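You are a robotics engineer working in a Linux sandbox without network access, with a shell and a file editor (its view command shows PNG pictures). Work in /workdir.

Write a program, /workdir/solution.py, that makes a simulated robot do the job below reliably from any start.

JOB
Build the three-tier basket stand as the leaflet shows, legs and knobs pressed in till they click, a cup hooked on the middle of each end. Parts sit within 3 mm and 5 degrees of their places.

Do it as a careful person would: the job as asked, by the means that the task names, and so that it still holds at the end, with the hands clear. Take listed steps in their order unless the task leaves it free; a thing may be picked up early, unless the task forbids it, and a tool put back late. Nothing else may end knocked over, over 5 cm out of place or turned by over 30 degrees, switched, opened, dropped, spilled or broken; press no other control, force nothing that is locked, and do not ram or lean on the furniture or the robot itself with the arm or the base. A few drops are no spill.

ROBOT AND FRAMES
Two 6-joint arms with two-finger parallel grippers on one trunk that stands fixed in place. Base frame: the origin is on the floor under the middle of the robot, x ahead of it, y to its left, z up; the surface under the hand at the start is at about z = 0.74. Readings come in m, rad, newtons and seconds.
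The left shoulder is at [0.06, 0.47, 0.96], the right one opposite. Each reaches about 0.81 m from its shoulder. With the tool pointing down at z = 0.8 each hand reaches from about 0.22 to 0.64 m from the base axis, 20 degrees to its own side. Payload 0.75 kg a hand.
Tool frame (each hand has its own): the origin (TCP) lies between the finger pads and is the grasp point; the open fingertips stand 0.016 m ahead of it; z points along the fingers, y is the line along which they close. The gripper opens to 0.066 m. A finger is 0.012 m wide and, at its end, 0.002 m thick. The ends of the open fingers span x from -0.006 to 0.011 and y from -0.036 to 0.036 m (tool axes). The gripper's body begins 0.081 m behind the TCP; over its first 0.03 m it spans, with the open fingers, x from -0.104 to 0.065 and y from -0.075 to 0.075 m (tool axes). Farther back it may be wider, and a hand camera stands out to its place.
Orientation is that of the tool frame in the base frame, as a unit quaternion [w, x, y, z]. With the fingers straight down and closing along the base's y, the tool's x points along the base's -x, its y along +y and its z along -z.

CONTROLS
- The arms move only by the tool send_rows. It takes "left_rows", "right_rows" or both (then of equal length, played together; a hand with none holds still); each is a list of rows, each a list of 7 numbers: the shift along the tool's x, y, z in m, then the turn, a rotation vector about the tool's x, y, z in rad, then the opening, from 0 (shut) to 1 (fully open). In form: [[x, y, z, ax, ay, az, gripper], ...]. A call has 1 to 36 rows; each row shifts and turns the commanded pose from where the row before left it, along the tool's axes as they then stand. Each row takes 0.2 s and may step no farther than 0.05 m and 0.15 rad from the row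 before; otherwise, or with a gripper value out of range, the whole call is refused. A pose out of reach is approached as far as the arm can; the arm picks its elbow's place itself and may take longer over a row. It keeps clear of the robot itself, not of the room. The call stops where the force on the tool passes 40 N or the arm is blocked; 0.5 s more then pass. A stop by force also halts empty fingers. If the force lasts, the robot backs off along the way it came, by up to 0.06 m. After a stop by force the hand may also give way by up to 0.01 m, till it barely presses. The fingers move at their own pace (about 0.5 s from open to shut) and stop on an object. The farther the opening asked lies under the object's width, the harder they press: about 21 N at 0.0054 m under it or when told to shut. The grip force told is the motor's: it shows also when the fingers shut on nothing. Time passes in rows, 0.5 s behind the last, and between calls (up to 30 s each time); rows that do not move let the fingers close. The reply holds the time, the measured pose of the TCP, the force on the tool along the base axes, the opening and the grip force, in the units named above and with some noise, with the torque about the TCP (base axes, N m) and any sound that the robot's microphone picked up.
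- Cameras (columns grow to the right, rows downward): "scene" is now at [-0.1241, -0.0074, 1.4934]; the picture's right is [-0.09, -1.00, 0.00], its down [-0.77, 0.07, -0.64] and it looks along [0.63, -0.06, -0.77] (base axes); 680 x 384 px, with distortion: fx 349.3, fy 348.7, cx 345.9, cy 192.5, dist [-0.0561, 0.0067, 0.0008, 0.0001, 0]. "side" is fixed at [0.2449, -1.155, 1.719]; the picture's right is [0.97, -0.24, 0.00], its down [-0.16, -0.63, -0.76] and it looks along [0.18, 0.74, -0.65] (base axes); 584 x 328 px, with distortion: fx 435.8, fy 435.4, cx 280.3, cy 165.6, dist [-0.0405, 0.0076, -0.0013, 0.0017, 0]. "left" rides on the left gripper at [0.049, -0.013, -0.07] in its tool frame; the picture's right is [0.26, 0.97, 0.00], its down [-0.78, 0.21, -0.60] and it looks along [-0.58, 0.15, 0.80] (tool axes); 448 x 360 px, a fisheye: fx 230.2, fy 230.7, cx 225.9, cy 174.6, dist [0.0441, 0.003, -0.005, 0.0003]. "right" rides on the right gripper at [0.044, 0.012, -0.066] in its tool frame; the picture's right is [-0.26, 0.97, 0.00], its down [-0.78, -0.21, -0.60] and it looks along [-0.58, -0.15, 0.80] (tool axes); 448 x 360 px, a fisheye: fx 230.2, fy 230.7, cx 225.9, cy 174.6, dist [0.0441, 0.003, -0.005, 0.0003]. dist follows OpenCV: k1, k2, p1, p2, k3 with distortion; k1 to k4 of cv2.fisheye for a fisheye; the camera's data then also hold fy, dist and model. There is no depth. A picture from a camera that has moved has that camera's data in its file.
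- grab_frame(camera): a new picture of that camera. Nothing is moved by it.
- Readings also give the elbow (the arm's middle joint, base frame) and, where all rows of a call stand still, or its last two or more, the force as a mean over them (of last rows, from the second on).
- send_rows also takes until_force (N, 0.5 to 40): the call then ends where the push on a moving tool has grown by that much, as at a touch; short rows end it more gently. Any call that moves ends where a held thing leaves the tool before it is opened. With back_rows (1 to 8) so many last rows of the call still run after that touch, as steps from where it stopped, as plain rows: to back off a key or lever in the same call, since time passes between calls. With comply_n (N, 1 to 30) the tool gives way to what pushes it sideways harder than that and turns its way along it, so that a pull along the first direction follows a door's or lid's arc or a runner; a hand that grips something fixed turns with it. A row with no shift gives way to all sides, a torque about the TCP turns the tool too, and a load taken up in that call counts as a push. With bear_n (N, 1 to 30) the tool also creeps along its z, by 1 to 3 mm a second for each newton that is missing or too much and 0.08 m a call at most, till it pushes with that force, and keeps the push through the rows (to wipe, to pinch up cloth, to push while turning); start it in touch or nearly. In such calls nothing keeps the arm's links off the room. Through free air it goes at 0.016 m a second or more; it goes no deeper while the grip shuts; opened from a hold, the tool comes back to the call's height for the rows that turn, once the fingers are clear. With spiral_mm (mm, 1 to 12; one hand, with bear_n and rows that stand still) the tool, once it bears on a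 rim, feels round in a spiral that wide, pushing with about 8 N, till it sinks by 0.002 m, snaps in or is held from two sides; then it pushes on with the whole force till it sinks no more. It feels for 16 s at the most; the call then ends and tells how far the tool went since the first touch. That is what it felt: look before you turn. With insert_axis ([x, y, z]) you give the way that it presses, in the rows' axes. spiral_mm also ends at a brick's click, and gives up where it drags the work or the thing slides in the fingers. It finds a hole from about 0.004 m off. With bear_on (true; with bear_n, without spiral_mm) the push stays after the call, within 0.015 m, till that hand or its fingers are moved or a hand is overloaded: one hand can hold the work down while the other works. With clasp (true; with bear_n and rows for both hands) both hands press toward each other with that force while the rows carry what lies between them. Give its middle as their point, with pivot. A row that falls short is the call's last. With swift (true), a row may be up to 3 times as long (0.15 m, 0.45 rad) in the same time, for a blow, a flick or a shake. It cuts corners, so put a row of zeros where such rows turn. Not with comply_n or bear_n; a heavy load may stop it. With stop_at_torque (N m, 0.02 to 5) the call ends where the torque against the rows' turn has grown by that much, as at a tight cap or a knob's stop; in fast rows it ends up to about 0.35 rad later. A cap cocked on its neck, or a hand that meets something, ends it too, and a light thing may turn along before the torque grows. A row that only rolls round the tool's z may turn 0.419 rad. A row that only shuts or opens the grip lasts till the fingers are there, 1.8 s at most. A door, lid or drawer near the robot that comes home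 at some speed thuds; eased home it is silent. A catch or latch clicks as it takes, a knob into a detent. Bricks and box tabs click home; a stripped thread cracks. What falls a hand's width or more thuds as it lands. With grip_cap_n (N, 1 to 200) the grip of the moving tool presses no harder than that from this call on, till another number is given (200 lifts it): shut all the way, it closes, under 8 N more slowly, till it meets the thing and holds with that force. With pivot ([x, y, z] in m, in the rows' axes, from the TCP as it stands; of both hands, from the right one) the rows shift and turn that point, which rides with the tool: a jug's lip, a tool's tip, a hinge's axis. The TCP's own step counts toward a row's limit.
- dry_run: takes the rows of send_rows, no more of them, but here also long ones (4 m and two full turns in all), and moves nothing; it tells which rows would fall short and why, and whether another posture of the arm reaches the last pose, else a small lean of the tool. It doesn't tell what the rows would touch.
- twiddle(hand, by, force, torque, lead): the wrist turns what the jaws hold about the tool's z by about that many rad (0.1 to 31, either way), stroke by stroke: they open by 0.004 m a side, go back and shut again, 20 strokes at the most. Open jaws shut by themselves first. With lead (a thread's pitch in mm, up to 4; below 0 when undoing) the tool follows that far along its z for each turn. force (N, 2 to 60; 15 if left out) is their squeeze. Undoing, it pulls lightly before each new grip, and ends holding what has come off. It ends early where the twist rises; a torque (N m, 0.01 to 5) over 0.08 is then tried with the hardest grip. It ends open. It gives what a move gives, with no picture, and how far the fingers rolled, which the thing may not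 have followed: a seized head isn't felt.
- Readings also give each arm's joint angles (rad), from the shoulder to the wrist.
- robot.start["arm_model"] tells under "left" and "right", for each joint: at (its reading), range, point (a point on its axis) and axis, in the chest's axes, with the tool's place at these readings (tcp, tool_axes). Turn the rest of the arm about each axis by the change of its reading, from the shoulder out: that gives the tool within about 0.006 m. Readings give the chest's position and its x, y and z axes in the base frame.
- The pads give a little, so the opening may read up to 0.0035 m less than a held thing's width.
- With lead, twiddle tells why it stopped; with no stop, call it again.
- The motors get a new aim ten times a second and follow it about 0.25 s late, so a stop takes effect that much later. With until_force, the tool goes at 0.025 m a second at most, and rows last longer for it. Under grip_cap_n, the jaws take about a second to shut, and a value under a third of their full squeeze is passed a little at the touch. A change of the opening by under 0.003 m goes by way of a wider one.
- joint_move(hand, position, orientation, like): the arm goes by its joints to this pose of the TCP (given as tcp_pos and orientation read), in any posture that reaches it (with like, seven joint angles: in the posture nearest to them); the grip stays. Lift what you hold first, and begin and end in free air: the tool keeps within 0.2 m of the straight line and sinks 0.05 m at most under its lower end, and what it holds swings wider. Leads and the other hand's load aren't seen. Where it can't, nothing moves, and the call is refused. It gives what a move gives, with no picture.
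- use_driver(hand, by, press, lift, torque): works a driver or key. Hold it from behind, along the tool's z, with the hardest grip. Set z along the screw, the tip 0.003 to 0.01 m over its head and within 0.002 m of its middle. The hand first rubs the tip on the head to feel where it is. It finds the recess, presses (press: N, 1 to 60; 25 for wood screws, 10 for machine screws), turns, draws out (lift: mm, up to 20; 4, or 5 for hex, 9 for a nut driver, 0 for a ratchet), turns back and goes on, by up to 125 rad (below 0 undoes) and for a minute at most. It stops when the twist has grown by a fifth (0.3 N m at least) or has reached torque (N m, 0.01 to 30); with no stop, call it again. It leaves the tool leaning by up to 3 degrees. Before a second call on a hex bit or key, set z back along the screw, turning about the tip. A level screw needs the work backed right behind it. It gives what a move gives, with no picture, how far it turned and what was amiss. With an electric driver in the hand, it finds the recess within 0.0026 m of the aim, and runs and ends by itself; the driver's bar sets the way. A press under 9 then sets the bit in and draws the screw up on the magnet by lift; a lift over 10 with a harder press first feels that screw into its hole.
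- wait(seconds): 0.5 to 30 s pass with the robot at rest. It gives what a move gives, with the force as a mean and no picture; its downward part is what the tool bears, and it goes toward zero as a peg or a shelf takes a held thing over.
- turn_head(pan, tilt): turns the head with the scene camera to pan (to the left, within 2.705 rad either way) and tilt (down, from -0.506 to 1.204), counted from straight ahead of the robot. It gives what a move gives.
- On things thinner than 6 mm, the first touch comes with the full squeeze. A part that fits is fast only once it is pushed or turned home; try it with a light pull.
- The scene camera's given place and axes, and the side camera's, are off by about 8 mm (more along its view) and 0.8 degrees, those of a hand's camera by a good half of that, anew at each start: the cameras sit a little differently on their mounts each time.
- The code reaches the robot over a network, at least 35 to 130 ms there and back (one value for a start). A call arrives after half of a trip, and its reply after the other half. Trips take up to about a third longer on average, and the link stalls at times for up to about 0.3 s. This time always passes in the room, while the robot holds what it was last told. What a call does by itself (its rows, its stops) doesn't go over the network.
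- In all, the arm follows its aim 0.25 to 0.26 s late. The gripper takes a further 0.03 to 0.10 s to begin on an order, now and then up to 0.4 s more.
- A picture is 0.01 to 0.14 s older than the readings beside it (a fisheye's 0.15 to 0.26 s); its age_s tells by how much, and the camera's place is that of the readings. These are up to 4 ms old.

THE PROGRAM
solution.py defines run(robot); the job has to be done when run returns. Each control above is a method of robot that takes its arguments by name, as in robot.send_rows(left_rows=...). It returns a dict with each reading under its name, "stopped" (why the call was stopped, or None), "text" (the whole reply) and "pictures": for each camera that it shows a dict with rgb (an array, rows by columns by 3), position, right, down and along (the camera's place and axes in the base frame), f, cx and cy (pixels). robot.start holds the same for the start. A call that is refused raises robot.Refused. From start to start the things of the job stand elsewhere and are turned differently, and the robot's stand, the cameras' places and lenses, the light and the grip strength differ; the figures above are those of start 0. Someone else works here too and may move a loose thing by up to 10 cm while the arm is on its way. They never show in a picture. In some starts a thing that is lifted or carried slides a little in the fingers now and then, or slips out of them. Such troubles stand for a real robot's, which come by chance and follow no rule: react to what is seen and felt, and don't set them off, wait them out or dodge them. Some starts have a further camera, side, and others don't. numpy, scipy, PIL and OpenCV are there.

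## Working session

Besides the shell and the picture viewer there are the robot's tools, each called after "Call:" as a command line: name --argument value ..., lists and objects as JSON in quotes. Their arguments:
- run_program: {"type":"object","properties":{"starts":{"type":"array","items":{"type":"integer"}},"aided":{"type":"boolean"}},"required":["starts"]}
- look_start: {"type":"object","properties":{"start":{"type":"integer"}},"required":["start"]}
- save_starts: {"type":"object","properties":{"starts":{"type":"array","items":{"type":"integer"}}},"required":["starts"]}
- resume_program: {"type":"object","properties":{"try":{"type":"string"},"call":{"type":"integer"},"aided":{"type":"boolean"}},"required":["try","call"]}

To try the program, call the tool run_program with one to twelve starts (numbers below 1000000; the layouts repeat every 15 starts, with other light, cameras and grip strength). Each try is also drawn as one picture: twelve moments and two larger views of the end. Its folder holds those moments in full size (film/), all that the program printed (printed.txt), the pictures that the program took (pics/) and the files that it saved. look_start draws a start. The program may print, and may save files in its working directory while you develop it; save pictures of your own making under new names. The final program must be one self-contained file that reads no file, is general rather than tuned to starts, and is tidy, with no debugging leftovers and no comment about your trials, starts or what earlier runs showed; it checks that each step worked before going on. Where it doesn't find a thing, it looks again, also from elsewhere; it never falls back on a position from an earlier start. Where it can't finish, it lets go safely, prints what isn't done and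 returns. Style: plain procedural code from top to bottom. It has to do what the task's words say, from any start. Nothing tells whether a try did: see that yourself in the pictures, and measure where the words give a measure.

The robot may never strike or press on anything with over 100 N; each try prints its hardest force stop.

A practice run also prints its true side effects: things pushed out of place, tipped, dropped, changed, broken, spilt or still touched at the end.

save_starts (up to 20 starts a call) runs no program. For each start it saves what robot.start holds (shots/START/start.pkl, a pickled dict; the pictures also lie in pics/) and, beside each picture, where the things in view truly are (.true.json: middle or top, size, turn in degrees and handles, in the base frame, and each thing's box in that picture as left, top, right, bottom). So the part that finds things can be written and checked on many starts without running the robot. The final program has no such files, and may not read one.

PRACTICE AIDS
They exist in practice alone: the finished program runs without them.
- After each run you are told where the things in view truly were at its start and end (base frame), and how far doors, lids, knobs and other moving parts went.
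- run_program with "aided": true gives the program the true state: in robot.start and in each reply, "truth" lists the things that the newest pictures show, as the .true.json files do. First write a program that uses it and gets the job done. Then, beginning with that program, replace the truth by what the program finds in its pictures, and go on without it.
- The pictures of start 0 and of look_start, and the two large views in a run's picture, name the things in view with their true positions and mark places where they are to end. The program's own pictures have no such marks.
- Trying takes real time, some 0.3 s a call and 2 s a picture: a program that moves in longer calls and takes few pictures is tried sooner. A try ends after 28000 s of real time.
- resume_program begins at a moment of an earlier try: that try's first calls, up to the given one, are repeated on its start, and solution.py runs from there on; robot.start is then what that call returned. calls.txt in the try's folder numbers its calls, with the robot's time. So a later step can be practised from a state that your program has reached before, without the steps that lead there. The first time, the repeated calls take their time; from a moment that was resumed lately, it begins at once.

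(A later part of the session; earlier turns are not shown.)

```bash
cd /workdir && ls && cat build.py devhooks.py && wc -l src/*.py
```

```text
__pycache__
build.py
dev.py
devhooks.py
exp1.py
kin.py
lib.py
mont.py
old
pics
runs
shots
solution.py
src
start0
tmp
vis.py
import sys,glob
parts=[open(f).read().rstrip('\n')+'\n' for f in sorted(glob.glob('/workdir/src/*.py'))]
dev=open('/workdir/devhooks.py').read()
open('/workdir/lib.py','w').write('\n\n'.join(parts+[dev]))
if len(sys.argv)>1: parts+=[dev,open(sys.argv[1]).read()]
open('/workdir/solution.py','w').write('\n\n'.join(parts))
# ---- dev hooks
import pickle, time, sys, os
np.set_printoptions(linewidth=200, suppress=True, precision=1)
DEV = SimpleNamespace(calls=0, pics=[], truth=None, t=0)
class Tap:
    def __init__(s, r): s.r = r; s.start = r.start; s.Refused = r.Refused
    def __getattr__(s, n):
        f = getattr(s.r, n)
        def g(**k):
            DEV.calls += 1; r = f(**k)
            if r.get('truth'): DEV.truth = r['truth']
            if 't' in r: DEV.t = r['t']
            DEV.reply = r
            return r
        return g
_snap = snap
def snap(arm):
    p = _snap(arm); p['call'] = DEV.calls; p['truth'] = DEV.truth; DEV.pics.append(p); return p
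STATE = ['arms', 'baskets', 'sightings', 'things', 'stand']
def checkpoint(name):
    g = globals(); pickle.dump({k: g[k] for k in STATE if k in g}, open(f'ck_{name}.pkl', 'wb')); print('CHECKPOINT', name, 'call', DEV.calls, 't', DEV.t)
def restore(r, path):
    global robot
    robot = r; g = globals()
    for k, v in pickle.load(open(path, 'rb')).items():
        if isinstance(v, dict): g[k].clear(); g[k].update(v)
        elif isinstance(v, list): g[k][:] = v
        else: g[k].__dict__.update(v.__dict__)
def dump(): pickle.dump(DEV.pics, open('pics.pkl', 'wb'))
def truth(name, near=None):
    c = [t for t in DEV.truth if name in t['name']]
    return c if near is None else min(c, key=lambda t: np.linalg.norm(np.subtract(t['centre'][:len(near)], near)))
def mm(v): return np.round(np.asarray(v) * 1000, 1)
   90 src/a_geometry.py
  200 src/b_arm.py
  210 src/c_vision.py
   74 src/d_calib.py
  574 total
```

```bash
cd /workdir && cat src/a_geometry.py src/b_arm.py
```

```text
"""Builds the three-tier basket stand: legs, yellow basket, legs, green basket, knobs, cups."""
import itertools
from types import SimpleNamespace

import cv2
import numpy as np
from scipy.spatial.transform import Rotation

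# ---------------------------------------------------------------- geometry

EX, EY, EZ = np.eye(3)


class GiveUp(Exception):
    """A step can't be done."""


def rot(v):
    return cv2.Rodrigues(np.asarray(v, float))[0]


def rot_y(a):
    c, s = np.cos(a), np.sin(a)
    return np.array([[c, 0, s], [0, 1, 0], [-s, 0, c]])


def rot_z(a):
    c, s = np.cos(a), np.sin(a)
    return np.array([[c, -s, 0], [s, c, 0], [0, 0, 1]])


def frame(R=np.eye(3), p=(0, 0, 0)):
    M = np.eye(4)
    M[:3, :3], M[:3, 3] = R, p
    return M


def inv(M):
    return frame(M[:3, :3].T, -M[:3, :3].T @ M[:3, 3])


def app(M, P):
    return np.asarray(P) @ M[:3, :3].T + M[:3, 3]


def moved(M, v):
    return frame(M[:3, :3], M[:3, 3] + v)


def shift(x):
    """The frame of six numbers: a step and a rotation vector."""
    return frame(rot(x[3:6]), x[:3])


def gap(M):
    return np.r_[M[:3, 3], Rotation.from_matrix(M[:3, :3]).as_rotvec()]


def unit(v):
    return v / (np.linalg.norm(v, axis=-1, keepdims=True) + 1e-12)


def heading(v):
    return np.arctan2(v[1], v[0])


def level(M):
    return frame(rot_z(heading(M[:3, 0])), M[:3, 3])


def lean(M):
    return np.arccos(np.clip(M[2, 2], -1, 1))


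def pointing(azimuth, tilt, roll=0.0):
    """Tool axes with the fingers tilted from straight down toward the azimuth."""
    return rot_z(azimuth) @ rot_y(np.pi - tilt) @ rot_z(roll)


def fit(f, x, loose, rounds=6, soft=2.5):
    """Robust least squares. f gives residuals in sigmas, loose the sigmas of x about zero."""
    x = np.array(x, float)
    prior = np.diag(1 / np.asarray(loose, float) ** 2)
    for _ in range(rounds):
        r = f(x)
        J = np.array([(f(x + e) - r) / 1e-6 for e in np.eye(len(x)) * 1e-6]).T
        w = 1 / (1 + (r / soft) ** 2)
        H = J.T @ (J * w[:, None]) + prior
        x -= np.linalg.solve(H, J.T @ (w * r) + prior @ x)
    return x, np.linalg.inv(H), f(x)
# ---------------------------------------------------------------- arms

UPPER_ARM, ELBOW_BEND, FOREARM, HAND = np.hypot(0.3, 0.06), np.arctan2(0.06, 0.3), 0.3, 0.2
LOWEST = np.array([-1.9, -1.3, 0.47, -2.0, 0.22, -2.85])
HIGHEST = np.array([1.9, 1.17, 2.9, 2.0, 2.1, 2.85])
STIFFNESS = np.array([86.0, 265.0, 240.0, 21.0, 78.0, 21.0])
FULL_OPENING = 0.066

robot = None
arms = {}
heard = []


def chain(arm, q):
    """The tool's frame, and a point on each joint's axis and the axes, at joint angles q."""
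    s = arm.side
    waist = rot_z(s * q[0])
    elbow = arm.shoulder + waist @ rot_y(q[1] + ELBOW_BEND)[:, 2] * UPPER_ARM
    fore = waist @ rot_y(q[1] + q[2])
    wrist = elbow + fore[:, 2] * FOREARM
    rolled = fore @ rot_z(s * q[3])
    R = rolled @ rot_y(q[4]) @ rot_z(s * q[5])
    return (frame(R, wrist + R[:, 2] * HAND),
            np.array([arm.shoulder, arm.shoulder, elbow, wrist, wrist, wrist]),
            np.array([s * EZ, waist[:, 1], waist[:, 1], s * fore[:, 2], rolled[:, 1], s * R[:, 2]]))


def fk(arm, q):
    return chain(arm, q)[0]


def ik(arm, M):
    d = M[:3, 3] - M[:3, 2] * HAND - arm.shoulder
    span = min(np.linalg.norm(d), UPPER_ARM + FOREARM - 1e-5)
    azimuth, slope = heading(d), np.arctan2(np.hypot(d[0], d[1]), d[2])
    a = np.arccos((UPPER_ARM ** 2 + span ** 2 - FOREARM ** 2) / (2 * UPPER_ARM * span))
    b = np.arccos((FOREARM ** 2 + span ** 2 - UPPER_ARM ** 2) / (2 * FOREARM * span))
    W = (rot_z(azimuth) @ rot_y(slope + b)).T @ M[:3, :3]
    roll, pitch = heading(W[:, 2]), lean(W)
    spin = heading(((rot_z(roll) @ rot_y(pitch)).T @ W)[:, 0])
    s = arm.side
    return np.array([s * azimuth, slope - a - ELBOW_BEND, a + b + ELBOW_BEND, s * roll, pitch, s * spin])


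def jacobian(arm, q):
    M, points, axes = chain(arm, q)
    return np.vstack([np.cross(axes, M[:3, 3] - points).T, axes.T])


def weight(arm, q):
    """The torque of the arm's own weight on each joint, in N m."""
    M, points, axes = chain(arm, q)
    places = [(1.8, points[2], 2), (1.0, points[3], 3), (0.8, points[3] + 0.1 * M[:3, 2], 6)]
    return sum(9.8 * mass * (np.arange(6) < joints) * (axes[:, 1] * (p - points)[:, 0] - axes[:, 0] * (p - points)[:, 1])
               for mass, p, joints in places)


def misreading(arm, q):
    """By how much the true joint angles exceed the read ones."""
    return arm.offset + arm.flex * weight(arm, q)


def true_pose(arm, q=None):
    q = arm.q if q is None else q
    return fk(arm, q + misreading(arm, q))


def joints_for(arm, M):
    """The joint readings at which the tool truly has the pose M, or None if out of reach."""
    q = ik(arm, M)
    if np.any(q < LOWEST) or np.any(q > HIGHEST):
        return None
    return q - misreading(arm, q - arm.offset)


def read_pose(reply, hand):
    w, x, y, z = reply[hand + "_orientation"]
    return frame(Rotation.from_quat([x, y, z, w]).as_matrix(), reply[hand + "_tcp_pos"])


def note(reply):
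    """Takes over the readings of a reply."""
    for arm in arms.values():
        arm.q = ik(arm, read_pose(reply, arm.name))
        arm.force = np.array(reply[arm.name + "_force"])
        arm.opening = reply[arm.name + "_opening"]
    heard.extend(line for line in reply["text"].splitlines() if "sound" in line or "heard" in line)
    return reply


def play(arm, q):
    """The middle and the half width of the band within which a joint rests off its command."""
    load = weight(arm, q)
    return (arm.droop - load * [0, 0.0017, 0.0011, 0.004, 0.005, 0],
            [0.0048, 0.003, 0.004, 0.003, 0.003, 0.005] + np.abs(load) * [0, 0.0008, 0.0007, 0, 0, 0])


def command_for(arm, goal, start):
    """The command that brings each joint from start to rest at goal, in spite of its friction."""
    middle, band = play(arm, goal)
    return goal + middle + band * np.clip((goal - start) / 0.0008, -1, 1)


def learn_droop(arm, before):
    middle, band = play(arm, arm.q)
    off, step = arm.command - arm.q - middle, arm.q - before
    arm.droop = arm.droop + np.where(np.abs(step) > 0.002, 0.7 * (off - band * np.sign(step)),
                                     off - np.clip(off, -band, band))


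def set_command(arm, command):
    M = fk(arm, command)
    x, y, z, w = Rotation.from_matrix(M[:3, :3]).as_quat()
    reply = note(robot.joint_move(hand=arm.name, position=M[:3, 3].tolist(), orientation=[w, x, y, z],
                                  like=np.insert(command, 2, 0).tolist()))
    arm.command = command
    return reply


def rows_through(arm, commands, speed):
    """Rows that lead through joint commands, easing in and out; speed in m a second."""
    points = np.array([arm.command] + list(commands))
    fine = np.vstack([np.linspace(a, b, 12, endpoint=False) for a, b in zip(points, points[1:])] + [points[-1:]])
    poses = [fk(arm, q) for q in fine]
    steps = np.array([gap(inv(a) @ b) for a, b in zip(poses, poses[1:])])
    length = np.r_[0, np.cumsum(np.maximum.reduce([np.linalg.norm(steps[:, :3], axis=1), np.full(len(steps), 1e-7),
                                                   np.linalg.norm(steps[:, 3:], axis=1) / 3,
                                                   np.abs(np.diff(fine, axis=0)).max(axis=1) / 4]))]
    count = int(np.ceil(length[-1] / (0.2 * speed)))
    pace = np.r_[0.3, 0.7, np.ones(count - 1), 0.6, 0.25] if count > 2 else np.ones(count)
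    at = np.r_[0, np.cumsum(pace)] / pace.sum() * length[-1]
    poses = [fk(arm, q) for q in np.array([np.interp(at, length, column) for column in fine.T]).T]
    return [gap(inv(a) @ b).tolist() + [arm.grip] for a, b in zip(poses, poses[1:])]


def send(arm, commands, speed=0.2, rest=0):
    """Leads the command through the joint angles. False if the arm was stopped."""
    rows = rows_through(arm, commands, speed) + [[0.0] * 6 + [arm.grip]] * rest
    for first in range(0, len(rows), 36):
        reply = note(robot.send_rows(**{arm.name + "_rows": rows[first:first + 36]}))
        if reply["stopped"]:
            print("The %s arm was stopped: %s" % (arm.name, reply["stopped"]))
            set_command(arm, arm.q + play(arm, arm.q)[0])
            return False
    arm.command = np.array(commands[-1])
    return True


def follow(arm, path, speed=0.2):
    """Moves through free air along joint angles. False if the arm was stopped."""
    path = [arm.q] + list(path)
    if not send(arm, [command_for(arm, b, a) for a, b in zip(path, path[1:])], speed, rest=1):
        return False
    learn_droop(arm, path[-2])
    return True


def line(arm, goal, start=None):
    """Joint angles along the straight way of the tool to a true pose, or None if out of reach."""
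    start = true_pose(arm) if start is None else start
    x = gap(inv(start) @ goal)
    count = 1 + int(np.linalg.norm(x[:3]) / 0.025 + np.linalg.norm(x[3:]) / 0.2)
    ways = [start @ shift(x * k / count) for k in range(1, count + 1)]
    return [q - misreading(arm, q - arm.offset) for q in (ik(arm, M) for M in ways)]


def settle(arm, goal, within=0.0008, point=(0, 0, 0), speed=0.1, tries=4):
    """Brings the tool straight to a true pose, till a point of it is within so much of its place."""
    for _ in range(tries):
        if not follow(arm, line(arm, goal), speed):
            return False
        if np.linalg.norm(app(true_pose(arm), point) - app(goal, point)) < within:
            break
    return True


def set_grip(arm, opening, cap=None):
    arm.grip = float(np.clip(opening / FULL_OPENING, 0, 1))
    options = {} if cap is None else {"grip_cap_n": cap}
    note(robot.send_rows(**{arm.name + "_rows": [[0.0] * 6 + [arm.grip]] * 2}, **options))


def camera_frame(picture):
    u, _, vt = np.linalg.svd(np.array([picture["right"], picture["down"], picture["along"]], float).T)
    return frame(u @ vt, picture["position"])


def begin(the_robot):
    global robot
    robot = the_robot
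    start = robot.start
    for name, side in (("left", -1), ("right", 1)):
        mount = inv(read_pose(start, name)) @ camera_frame(start["pictures"][name])
        arms[name] = SimpleNamespace(
            name=name, side=side, grip=1.0, held=None, offset=np.zeros(6), flex=np.zeros(6), droop=np.zeros(6),
            shoulder=np.add(start["arm_model"][name]["point"][1], start["chest position"]),
            stated_mount=mount, mount=mount, lens=start["pictures"][name])
    note(start)
    for arm in arms.values():
        set_command(arm, arm.q + play(arm, arm.q)[0])
```

```bash
cd /workdir && cat src/c_vision.py src/d_calib.py exp1.py
```

```text
# ---------------------------------------------------------------- pictures

def project(lens, P):
    x, y, z = np.moveaxis(np.asarray(P, float), -1, 0)
    k = lens["dist"]
    if lens["model"] == "fisheye":
        r = np.hypot(x, y) + 1e-12
        t = np.arctan2(r, z)
        t2 = t * t
        s = t * (1 + t2 * (k[0] + t2 * (k[1] + t2 * (k[2] + t2 * k[3])))) / r
        u, v = x * s, y * s
    else:
        a, b = x / z, y / z
        r2 = a * a + b * b
        s = 1 + r2 * (k[0] + r2 * (k[1] + r2 * k[4]))
        u = a * s + 2 * k[2] * a * b + k[3] * (r2 + 2 * a * a)
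        v = b * s + k[2] * (r2 + 2 * b * b) + 2 * k[3] * a * b
    return np.stack([lens["f"] * u + lens["cx"], lens["fy"] * v + lens["cy"]], -1)


def rays(lens, uv):
    """Unit directions of pixels, in the camera's axes."""
    want = (np.asarray(uv, float) - [lens["cx"], lens["cy"]]) / [lens["f"], lens["fy"]]
    flat = want.copy()
    for _ in range(12):
        r = np.linalg.norm(flat, axis=-1, keepdims=True) + 1e-12
        if lens["model"] == "fisheye":
            D = np.concatenate([flat / r * np.sin(r), np.cos(r)], -1)
        else:
            D = np.concatenate([flat, np.ones_like(r)], -1)
        flat += want - (project(lens, D) - [lens["cx"], lens["cy"]]) / [lens["f"], lens["fy"]]
    return unit(D)


def pixels(image, uv):
    """The image's values at fractional pixels."""
    flat = np.asarray(uv, np.float32).reshape(-1, 2)
    grid = np.pad(flat, ((0, -len(flat) % 256), (0, 0))).reshape(-1, 256, 2)
    out = cv2.remap(image, grid, None, cv2.INTER_LINEAR, borderMode=cv2.BORDER_REPLICATE)
    return out.reshape((-1,) + image.shape[2:])[:len(flat)].reshape(np.shape(uv)[:-1] + image.shape[2:])


def in_picture(picture, P, margin=6):
    uv = project(picture, P)
    height, width = picture["rgb"].shape[:2]
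    return (P[..., 2] > 0.01) & np.all((uv > margin) & (uv < [width - margin, height - margin]), -1)


def paint(picture, colour):
    """How strongly each pixel has a part's colour."""
    r, g, b = np.moveaxis(picture["rgb"].astype(np.float32), 2, 0)
    return np.maximum(0, {"pink": np.minimum(r - g, 2.6 * (b - g) + 12), "yellow": np.minimum(r, g) - 1.55 * b,
                          "green": g - np.maximum(r, b), "blue": b - np.maximum(r, g)}[colour])


def grab(camera):
    return robot.grab_frame(camera=camera)["pictures"][camera]


def snap(arm):
    """A picture of the hand's camera, with the joint readings that belong to it."""
    picture = dict(grab(arm.name))
    picture.update(hand=arm.name, q=ik(arm, camera_frame(picture) @ inv(arm.stated_mount)), opening=arm.opening)
    return picture


def eye(picture):
    """Where a picture was truly taken from."""
    if "hand" not in picture:
        return picture.get("eye", camera_frame(picture))
    arm = arms[picture["hand"]]
    return true_pose(arm, picture["q"]) @ arm.mount


def edge_normals(lens, M, P, D):
    """Pixels of edge points P that run along D, and the normals of the edges there."""
    uv = project(lens, app(M, P))
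    along = unit(project(lens, app(M, P + D * 1e-4)) - uv)
    return uv, np.stack([-along[..., 1], along[..., 0]], -1)


def parabola_top(a, b, c):
    return np.clip(0.5 * (a - c) / (a - 2 * b + c - 1e-9), -1, 1)


def steepest(image, uv, n, reach):
    """How far along n the image rises most, and by how much."""
    s = np.arange(-reach - 1.5, reach + 1.6, 0.5)
    A = pixels(image, uv[:, None] + s[:, None] * n[:, None])
    rise = (A[:, 4:] - A[:, :-4] + A[:, 3:-1] - A[:, 1:-3]) / 3
    m, i = np.arange(len(uv)), rise[:, 1:-1].argmax(1) + 1
    return s[2:-2][i] + 0.5 * parabola_top(rise[m, i - 1], rise[m, i], rise[m, i + 1]), rise[m, i]


# ---------------------------------------------------------------- seeing baskets

RIM = 0.035
HALF = np.array([0.1005, 0.0705])
TUBES = np.array([[a * 0.091, b * 0.061, RIM] for a in (-1, 1) for b in (-1, 1)])
GRID, GRID_PITCH, GRID_HEIGHT = np.array([13, 10]), np.array([0.012263, 0.013026]), 0.0044
WALL = np.array([0.0986, 0.0686])
SLOT_ROWS = [(s * WALL[0] * EX + 0.0177 * EZ + np.outer(np.arange(8) - 3.5, 0.01102 * EY), EY) for s in (-1, 1)] + \
            [(s * WALL[1] * EY + 0.0177 * EZ + np.outer(np.arange(13) - 6, 0.01137 * EX), EX) for s in (-1, 1)]
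PATCH_STEP = 0.0006


def patch_grid(w, h):
    return np.meshgrid(np.arange(-w, w + 1) * PATCH_STEP, np.arange(-h, h + 1) * PATCH_STEP)


def stencil(w, h, distance):
    image = np.clip(distance(*patch_grid(w, h)) / PATCH_STEP + 0.5, 0, 1)
    return cv2.GaussianBlur(image.astype(np.float32), (0, 0), 1.1)


HOLE_STENCIL = stencil(10, 10, lambda x, y: np.maximum(abs(x), abs(y)) - 0.0031)
SLOT_STENCIL = stencil(9, 22, lambda x, y: np.maximum(abs(x) - 0.0027, abs(y) - 0.009))
TUBE_STENCIL = stencil(15, 15, lambda x, y: np.hypot(x, y) - 0.006)
TUBE_MASK = (np.hypot(*patch_grid(15, 15)) < 0.0085).astype(np.float32)


def floor_holes(extra=0):
    cells = np.mgrid[-extra:GRID[0] + extra, -extra:GRID[1] + extra].reshape(2, -1).T
    return cells, np.c_[(cells - (GRID - 1) / 2) * GRID_PITCH, np.full(len(cells), GRID_HEIGHT)]


def match(picture, image, M, centres, e1, e2, template, reach, mask=None, slant=0.3):
    """Seeks a flat mark near each centre; gives the numbers of those found and their pixels."""
    view = unit(inv(M)[:3, 3] - centres)
    tried = np.flatnonzero(in_picture(picture, app(M, centres)) & (abs(view @ np.cross(e1, e2)) > slant))
    if not len(tried):
        return tried, np.zeros((0, 2))
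    x, y = patch_grid(template.shape[1] // 2 + reach, template.shape[0] // 2 + reach)
    spread = (x[..., None] * e1 + y[..., None] * e2) @ M[:3, :3].T
    patches = pixels(image, project(picture, app(M, centres[tried])[:, None, None] + spread))
    score = cv2.matchTemplate(patches.reshape(-1, x.shape[1]), template, cv2.TM_CCOEFF_NORMED, mask=mask)
    k = 2 * reach + 1
    score = np.pad(np.nan_to_num(score, posinf=0, neginf=0), ((0, template.shape[0] - 1), (0, 0)))
    score = score.reshape(len(tried), -1, k)[:, :k]
    m = np.arange(len(tried))
    j, i = np.unravel_index(score.reshape(len(tried), -1).argmax(1), (k, k))
    good = (np.minimum(i, j) > 0) & (np.maximum(i, j) < k - 1) & (score[m, j, i] > 0.72) & (patches.std((1, 2)) > 2.5)
    m, i, j = m[good], i[good], j[good]
    a = i - reach + parabola_top(score[m, j, i - 1], score[m, j, i], score[m, j, i + 1])
    b = j - reach + parabola_top(score[m, j - 1, i], score[m, j, i], score[m, j + 1, i])
    found = centres[tried[m]] + PATCH_STEP * (a[:, None] * e1 + b[:, None] * e2)
    return tried[m], project(picture, app(M, found))


def basket_marks(picture, image, M, reach):
    """Floor holes (kind 0), tube mouths (1) and wall slots (2): places, pixels and kinds."""
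    sets = [(floor_holes()[1], EX, EY, HOLE_STENCIL, reach, None, 0.3), (TUBES, EX, EY, TUBE_STENCIL, reach + 1, TUBE_MASK, 0.3)]
    sets += [(centres, along, EZ, SLOT_STENCIL, reach, None, 0.5) for centres, along in SLOT_ROWS]
    found = [match(picture, image, M, *s) for s in sets]
    return (np.vstack([s[0][i] for s, (i, _) in zip(sets, found)]), np.vstack([uv for _, uv in found]),
            np.concatenate([np.full(len(i), min(n, 2)) for n, (i, _) in enumerate(found)]))


def pose_from_marks(picture, M, P, uv, sigma, soft=2.5, loose=(0.03,) * 3 + (0.1,) * 3):
    x, cov, r = fit(lambda x: ((project(picture, app(M @ shift(x), P)) - uv) / sigma).ravel(), np.zeros(6), loose, soft=soft)
    return M @ shift(x), cov, np.hypot(*r.reshape(-1, 2).T) < 3


def lock_on(picture, image, M):
    """From a rough pose: grows a match of the floor's grid, then finds where the grid begins."""
    cells, holes = floor_holes(4)
    seeds = []
    for phase in itertools.product((0, 0.5), repeat=2):
        trial = M @ frame(p=[*(phase * GRID_PITCH), 0])
        found = holes[match(picture, image, trial, holes, EX, EY, HOLE_STENCIL, 7)[0]]
        if len(found) >= 8:
            company = (np.linalg.norm(found[:, None] - found, axis=2) < 0.02).sum(1)
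            merit = company - 10 * np.linalg.norm(found - found.mean(0), axis=1)
            seeds.append((merit.max(), trial, found[merit.argmax()]))
    if not seeds:
        return None
    _, M, seed = max(seeds, key=lambda s: s[0])
    for radius in (0.02, 0.035, 0.06, 0.2):
        near = np.flatnonzero(np.linalg.norm(holes - seed, axis=1) < radius)
        i, uv = match(picture, image, M, holes[near], EX, EY, HOLE_STENCIL, 7 if radius < 0.05 else 5)
        if len(i) < 4:
            return None
        M, _, good = pose_from_marks(picture, M, holes[near[i]], uv, 0.35, soft=7)
    got = cells[near[i[good]]]
    shifts = np.mgrid[-4:5, -4:5].reshape(2, -1).T
    votes = np.array([np.all((got >= d) & (got < d + GRID), 1).sum() for d in shifts])
    trials = []
    for d, vote in zip(shifts, votes):
        if vote >= votes.max() - 2:
            trial = M @ frame(p=[*(d * GRID_PITCH), 0])
            kind = basket_marks(picture, image, trial, 3)[2]
            trials.append((vote + 6 * (kind == 1).sum() + 0.5 * (kind == 2).sum() - 0.01 * d @ d, trial))
    return max(trials, key=lambda t: t[0])[1]


def see_basket(picture, colour, guess, search=True):
    """A basket's pose in the camera's frame, from a guess of its pose in the room; or None."""
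    image = paint(picture, colour)
    M = inv(eye(picture)) @ guess
    if search:
        M = lock_on(picture, image, M)
    if M is None:
        return None
    for reach in (5, 3):
        P, uv, kind = basket_marks(picture, image, M, reach)
        if len(P) < 10:
            return None
        M, cov, good = pose_from_marks(picture, M, P, uv, np.array([0.35, 0.3, 0.8])[kind, None])
    count = [int((good & (kind == k)).sum()) for k in range(3)]
    return SimpleNamespace(picture=picture, colour=colour, pose=M, cov=cov, count=count)
# ---------------------------------------------------------------- calibration

FINGER_OUTLINE = np.array([[0.01405, 0.04446, -0.012], [0.00883, 0.03342, 0.01368],
                           [-0.00108, 0.033, 0.01273], [-0.01778, 0.03749, -0.035]])
TABLE_HEIGHT, MAT_THICKNESS = 0.74, 0.009

baskets = {}
sightings = []


def finger_edges():
    points, directions = [], []
    for s in (-1, 1):
        corners = FINGER_OUTLINE * [1, s, 1]
        for a, b, n in zip(corners, corners[1:], (8, 4, 14)):
            points.append(np.linspace(a, b, n + 2)[1:-1])
            directions.append(np.tile(s * unit(b - a), (n, 1)))
    return np.vstack(points), np.vstack(directions)


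def find_mount(arm, pictures):
    """Finds where the camera sits on the hand, from the outline of the open fingers."""
    image = np.mean([p["rgb"].mean(2) for p in pictures], 0).astype(np.float32)
    P, D = finger_edges()
    stated = arm.stated_mount
    n = edge_normals(arm.lens, inv(stated), P, D)[1]
    steps = np.mgrid[-28:29:1.5, -20:21:1.5, -28:29:1.5].reshape(3, -1).T / 1000
    uv = project(arm.lens, app(inv(stated), P[::2] - steps[:, None]))
    dark = np.clip(1.6 - cv2.GaussianBlur(image, (0, 0), 1) / (0.45 * np.percentile(image, 70)), 0, 1)
    step = steps[(pixels(dark, uv - 3 * n[::2]) - pixels(dark, uv + 3 * n[::2])).sum(1).argmax()]
    x = np.r_[step, 0, 0, 0]

    def mount(x):
        return frame(stated[:3, :3] @ rot(x[3:]), stated[:3, 3] + x[:3])

    for reach in (7, 4, 2, 2):
        uv, n = edge_normals(arm.lens, inv(mount(x)), P, D)
        edge = uv + n * steepest(image, uv, n, reach)[0][:, None]
        x, cov, r = fit(lambda x: ((project(arm.lens, app(inv(mount(x)), P)) - edge) * n).sum(1) / (0.2 * reach),
                        x, [0.015] * 3 + [0.005] * 3)
    arm.mount = arm.finger_mount = mount(x)
    return np.median(np.abs(r)) < 1.5


def calibrate():
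    """Fits the joints' misreadings, the cameras' mounts and the baskets' places to all sightings."""
    names = sorted({s.colour for s in sightings})
    first = {name: level(baskets[name]) for name in names}
    seen = []
    for s in sightings:
        arm, q = arms[s.picture["hand"]], s.picture["q"]
        noise = 2 * s.cov + np.diag([0.0004] * 3 + [0.0025] * 3) ** 2
        seen.append((arm, q, weight(arm, q), s, np.linalg.cholesky(np.linalg.inv(noise)).T))

    def unpack(x):
        for k, arm in enumerate(arms.values()):
            y = x[18 * k:18 * k + 18]
            arm.offset, arm.flex, arm.mount = y[:6], y[6:12], arm.finger_mount @ shift(y[12:])
        for k, name in enumerate(names):
            dx, dy, turn = x[37 + 3 * k:40 + 3 * k]
            baskets[name] = frame(first[name][:3, :3] @ rot_z(turn),
                                  [*(first[name][:2, 3] + [dx, dy]), TABLE_HEIGHT + MAT_THICKNESS + x[36]])

    def residuals(x):
        unpack(x)
        return np.concatenate([scale @ gap(inv(fk(arm, q + arm.offset + arm.flex * load) @ arm.mount @ s.pose)
                                           @ baskets[s.colour]) for arm, q, load, s, scale in seen])

    loose = ([0.03, 0.015, 0.015, 0.05, 0.03, 0.05] + [1e-6, 0.0005, 0.0005, 0.005, 0.005, 1e-6]
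             + [0.0004, 0.0004, 0.0008] + [0.004] * 3) * 2 + [0.004] + [0.05, 0.05, 0.3] * len(names)
    x = fit(residuals, np.zeros(len(loose)), loose, rounds=3, soft=60)[0]
    x, _, r = fit(residuals, x, loose, rounds=4)
    unpack(x)
    return np.linalg.norm(r.reshape(-1, 6), axis=1)
def run(r):
    r=Tap(r); DEV.truth=r.start['truth']; begin(r)
    legs=np.array([t['centre'] for t in truth('leg')]); 
    baskets['pink']=frame(rot_z(-np.pi/2),[legs[0,0]-0.055,(legs[:,1].max()+legs[:,1].min())/2,0.749])
    for n in('yellow','green'):
        t=truth(n)[0]; baskets[n]=frame(rot_z(np.radians(t['yaw'])),[*t['centre'][:2],0.749])
    park={h:ik(a,frame(pointing(a.side*0.3,0),[0.33,-a.side*0.45,1.05])) for h,a in arms.items()}
    follow(arms['left'],[park['left']]); rng=np.random.default_rng(0); pics={}
    for h,own in(('right','green'),('left','yellow')):
        a=arms[h]; pics[h]=[]
        for name,n in((own,4),('pink',8)):
            k=0; tgt=baskets[name][:3,3]
            while k<n:
                R=pointing(heading(tgt-a.shoulder)+rng.uniform(-.7,.7),rng.uniform(-.3,.8),rng.uniform(-1,1)*(1.3 if k%2 else .3))
                v=R@a.mount[:3,:3]@np.array([0,-0.33,0.94]); p=tgt-v*rng.uniform(.17,.32)-R@a.mount[:3,3]; q=joints_for(a,frame(R,p))
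                if q is None or p[2]<0.885 or v[2]>-0.6 or p[0]>tgt[0]+.02: continue
                follow(a,[q]); e=mm(true_pose(a)[:3,3]-p); pics[h].append(snap(a)); k+=1
                print(h,name,'miss',e,'droop',mm(a.droop),'moved since',mm(pics[h][-1]['q']-a.q))
        follow(a,[park[h]])
        print('mount',find_mount(a,pics[h]),mm(a.mount[:3,3]))
    for h,own in(('right','green'),('left','yellow')):
        for p in pics[h]:
            for name in(own,'pink'):
                s=see_basket(p,name,baskets[name])
                if s and s.count[0]>40: sightings.append(s); print(h,name,s.count,end='; ')
    print(calibrate())
    for a in arms.values(): print(np.degrees(a.offset),a.flex*1000,mm(gap(inv(a.finger_mount)@a.mount)))
    for n,M in baskets.items(): print(n,mm(M[:3,3]),np.degrees(heading(M[:3,0])))
    checkpoint('cal'); dump()
```

View /workdir/start0/pics/000_scene.png

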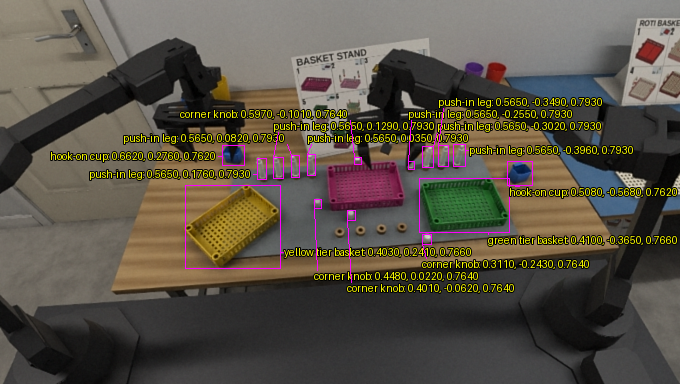

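View /workdir/start0/pics/000_side.png

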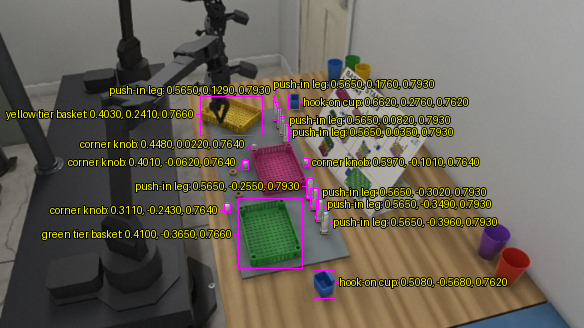

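```bash
cd /workdir && cat runs/008_start0/printed.txt | tail -40; ls runs/008_start0 runs/008_start0/pics | head -60; python3 -c "
import json;d=json.load(open('shots/0/pics/000_scene.true.json'));print(json.dumps(d)[:3000])"
```

```text
right green miss [-2.2 -1.4 -1.4] droop [ 5.3  0.3 -4.3 -5.3 -2.   8.7] moved since [-0.5 -0.3  1.5 -0.7 -1.9  1.1]
right green miss [-1.2 -0.6 -1. ] droop [ 2.1  2.7 -9.7  1.8  1.8  4. ] moved since [-0.2  0.7 -1.1 -0.2  0.1  0.3]
right green miss [1.2 1.4 0. ] droop [ 1.   0.5 -7.7  0.2  4.4  0.6] moved since [ 0.8  1.1 -0.6 -2.6  0.4  1.3]
right green miss [0.9 1.2 1.1] droop [-2.3  0.3 -4.4  3.4  2.7 -3.1] moved since [-1.  -0.3 -0.6  0.1  0.7 -1.4]
right pink miss [-0.4 -0.3 -0.3] droop [-2.4  0.6 -5.3  3.2  2.2 -4.7] moved since [-0.4  0.8 -0.2 -0.9  0.4 -0.2]
right pink miss [-1.5 -2.1 -0.7] droop [ -0.4   5.  -13.9   1.    5.2  -3. ] moved since [ 1.4 -1.1  3.2 -1.  -2.9  2.1]
right pink miss [1.5 0.6 0.4] droop [ 0.7  2.4 -9.3  0.4  3.4  2.3] moved since [ 0.7  0.5  0.4 -2.3 -1.   3.8]
right pink miss [-1.6  0.6  1.5] droop [-2.8  2.7 -6.3  1.8 -3.8  1.9] moved since [-1.4  1.8 -3.2  2.2  1.5 -2.7]
right pink miss [ 1.1  1.2 -2.9] droop [-0.5 -2.2 -4.9  0.7  2.9  1. ] moved since [-1.7  0.4 -1.8  0.8  0.8 -2.5]
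right pink miss [-0.6  0.9  1.1] droop [-2.1 -1.9 -1.5 -5.1 -0.6  5.3] moved since [-2.2  0.9 -2.5  2.8 -0.6 -4.1]
right pink miss [ 0.4 -0.2  0.2] droop [-2.8 -2.9  0.8 -1.7 -1.6 -1.3] moved since [ 0.5 -1.4  3.1 -1.8 -0.3  1.2]
right pink miss [ 0.8 -2.  -1.4] droop [-0.1 -3.3 -1.8 -1.2 -0.8 -0.3] moved since [ 0.7 -0.3 -0.6 -1.5  2.4  0.9]
mount True [ 49.2  17.1 -86.6]
left yellow miss [ 0.5  0.7 -1.3] droop [ 4.   1.8 -6.1 -1.9  0.5  0.2] moved since [-0.1  0.6 -2.   1.5  1.  -1.7]
left yellow miss [-0.4 -1.2  1. ] droop [ 0.2 -0.9  0.4  1.5 -8.2 -2.2] moved since [-0.4  0.9 -1.7  0.7 -0.5  0.4]
left yellow miss [ 1.3 -0.4  0.1] droop [ 2.  -1.3  0.4  1.6 -3.3  3. ] moved since [ 1.5 -0.8  0.6 -1.9  1.   3.5]
left yellow miss [-1.1 -0.7 -1.3] droop [ 0.8 -4.   0.1  0.1 -5.   0. ] moved since [-1.   0.  -0.2  1.9 -0.1 -1.6]
left pink miss [-1.1 -1.4  1.2] droop [-2.1 -2.3  0.2  3.8 -4.3 -3.7] moved since [-0.1  2.3 -3.7  1.3  0.7  1. ]
left pink miss [ 1.2  2.9 -1. ] droop [  1.6   2.4 -11.9   0.5   5.5  -3.2] moved since [-0.2  1.1 -3.3 -0.1  2.8 -0.8]
left pink miss [-0.5 -2.8  0.9] droop [-0.6 -2.3 -0.8  1.5 -3.4 -5.3] moved since [ 0.2 -0.2 -1.3 -1.  -0.5  2.1]
left pink miss [-0.5  0.5  2. ] droop [  0.2  -2.3   4.6  -2.4 -10.5   0.2] moved since [ 0.1 -1.9  3.4 -0.8 -3.2  0.7]
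left pink miss [-0.2 -0.2 -0.5] droop [-1.6  0.3 -1.3  1.9 -3.5 -2.7] moved since [ 0.6  1.  -2.2 -0.1 -0.   2.3]
left pink miss [ 0.3  0.9 -0.8] droop [-0.1  3.  -7.6 -0.6 -0.7  1.2] moved since [-0.6 -0.1  0.3  0.5 -0.4  1. ]
left pink miss [-1.5 -1.1 -0.7] droop [ -3.    2.1  -8.1   4.1   0.3 -12. ] moved since [-0.5  1.2 -0.6 -1.9 -1.8  1.6]
left pink miss [-0.2 -0.3  0.6] droop [-2.7  0.4 -3.1  2.7 -5.9 -8. ] moved since [ 0.4  1.1 -1.9  0.3 -0.  -0.1]
mount True [ 32.2  -9.9 -61.1]
right green [111, 3, 17]; right green [128, 2, 8]; right green [114, 3, 13]; right green [122, 2, 12]; right green [51, 1, 9]; right pink [117, 3, 14]; right pink [125, 2, 12]; right green [57, 1, 10]; right pink [104, 2, 13]; right pink [117, 3, 17]; right green [56, 1, 3]; right pink [95, 2, 13]; right pink [101, 2, 13]; right green [79, 1, 6]; right pink [123, 3, 0]; right green [65, 1, 0]; right pink [115, 3, 12]; left yellow [130, 2, 8]; left yellow [128, 2, 8]; left yellow [122, 1, 18]; left yellow [125, 1, 8]; left pink [115, 3, 8]; left pink [116, 2, 19]; left pink [115, 2, 7]; left pink [117, 2, 20]; left pink [116, 2, 5]; left pink [117, 2, 13]; left pink [112, 2, 20]; left pink [116, 3, 8]; [1.  1.6 1.1 2.3 1.4 2.6 1.3 2.5 2.  1.9 3.6 1.9 1.8 3.  2.4 2.  1.4 1.  2.2 1.9 2.3 2.2 1.3 1.8 1.  0.8 2.3 1.5 3.6]
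[ 0.5  0.1 -0.2 -1.8  1.7  0.6] [ 0.  -0.1  0.1  2.9 -3.5  0. ] [-0.4 -0.2  0.4  5.  -0.4  1.1]
[ 1.3  0.3 -0.2 -2.9  0.5  3.5] [ 0.  -0.  -0.2  1.6  1.7  0. ] [-0.  -0.   0.1 -3.1 -0.5  0.2]
pink [ 496.6 -107.8  749.4] -89.5526026923257
yellow [398.7 243.1 749.4] -46.91960383712847
green [ 408.9 -364.9  749.4] -89.4511109817373
CHECKPOINT cal call 53 t 91.6
runs/008_start0:
calls.txt
ck_cal.pkl
film
film.png
pics
pics.pkl
printed.txt
solution.py

runs/008_start0/pics:
000_left.json
000_left.png
000_right.json
000_right.png
000_scene.json
000_scene.png
000_side.json
000_side.png
006_right.json
006_right.png
008_right.json
008_right.png
011_right.json
011_right.png
013_right.json
013_right.png
015_right.json
015_right.png
018_right.json
018_right.png
020_right.json
020_right.png
023_right.json
023_right.png
025_right.json
025_right.png
028_right.json
028_right.png
031_right.json
031_right.png
033_right.json
033_right.png
037_left.json
037_left.png
039_left.json
039_left.png
042_left.json
042_left.png
045_left.json
045_left.png
047_left.json
047_left.png
050_left.json
050_left.png
052_left.json
052_left.png
055_left.json
055_left.png
057_left.json
{"time_s": 0.0, "things": [{"name": "yellow tier basket", "centre": [0.403, 0.241, 0.766], "size": [0.201, 0.141, 0.035], "yaw": -47.0, "tilt": 0, "foot_top_z": [0.749, 0.784], "box": [185, 185, 280, 268]}, {"name": "green tier basket", "centre": [0.41, -0.365, 0.766], "size": [0.201, 0.141, 0.035], "yaw": -90.0, "tilt": 0, "foot_top_z": [0.749, 0.784], "box": [419, 178, 509, 232]}, {"name": "hook-on cup", "centre": [0.508, -0.568, 0.762], "size": [0.043, 0.05, 0.045], "yaw": -168.0, "tilt": 0, "foot_top_z": [0.74, 0.785], "box": [507, 161, 532, 185]}, {"name": "hook-on cup", "centre": [0.662, 0.276, 0.762], "size": [0.043, 0.05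, 0.045], "yaw": -15.0, "tilt": 0, "foot_top_z": [0.74, 0.785], "box": [222, 145, 244, 165]}, {"name": "push-in leg", "centre": [0.565, 0.035, 0.793], "size": [0.02, 0.02, 0.086], "yaw": -90.0, "tilt": 0, "foot_top_z": [0.75, 0.836], "box": [307, 154, 315, 175]}, {"name": "push-in leg", "centre": [0.565, 0.082, 0.793], "size": [0.02, 0.02, 0.086], "yaw": -90.0, "tilt": 0, "foot_top_z": [0.75, 0.836], "box": [291, 155, 299, 177]}, {"name": "push-in leg", "centre": [0.565, 0.129, 0.793], "size": [0.02, 0.02, 0.086], "yaw": -90.0, "tilt": 0, "foot_top_z": [0.75, 0.836], "box": [273, 157, 283, 178]}, {"name": "push-in leg", "centre": [0.565, 0.176, 0.793], "size": [0.02, 0.02, 0.086], "yaw": -90.0, "tilt": 0, "foot_top_z": [0.75, 0.836], "box": [257, 158, 266, 179]}, {"name": "push-in leg", "centre": [0.565, -0.255, 0.793], "size": [0.02, 0.02, 0.086], "yaw": -90.0, "tilt": 0, "foot_top_z": [0.75, 0.836], "box": [408, 161, 414, 169]}, {"name": "push-in leg", "centre": [0.565, -0.302, 0.793], "size": [0.02, 0.02, 0.086], "yaw": -90.0, "tilt": 0, "foot_top_z": [0.75, 0.836], "box": [422, 146, 433, 167]}, {"name": "push-in leg", "centre": [0.565, -0.349, 0.793], "size": [0.02, 0.02, 0.086], "yaw": -90.0, "tilt": 0, "foot_top_z": [0.75, 0.836], "box": [438, 145, 448, 166]}, {"name": "push-in leg", "centre": [0.565, -0.396, 0.793], "size": [0.02, 0.02, 0.086], "yaw": -90.0, "tilt": 0, "foot_top_z": [0.75, 0.836], "box": [453, 144, 465, 166]}, {"name": "corner knob", "centre": [0.597, -0.101, 0.764], "size": [0.02, 0.02, 0.03], "yaw": -159.0, "tilt": 0, "foot_top_z": [0.749, 0.779], "box": [354, 157, 361, 164]}, {"name": "corner knob", "centre": [0.311, -0.243, 0.764], "size": [0.02, 0.02, 0.03], "yaw": -24.0, "tilt": 0, "foot_top_z": [0.749, 0.779], "box": [422, 234, 431, 244]},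 {"name": "corner knob", "centre": [0.448, 0.022, 0.764], "size": [0.02, 0.02, 0.03], "yaw": -152.0, "tilt": 0, "foot_top_z": [0.749, 0.779], "box": [314, 199, 321, 208]}, {"name": "corner knob", "centre": [0.401, -0.062, 0.764], "size": [0.02, 0.02, 0.03], "yaw": 9.0, "tilt": 0, "foot_top_z": [0.749, 0.779], "box": [347, 210, 355, 220]}]}
```

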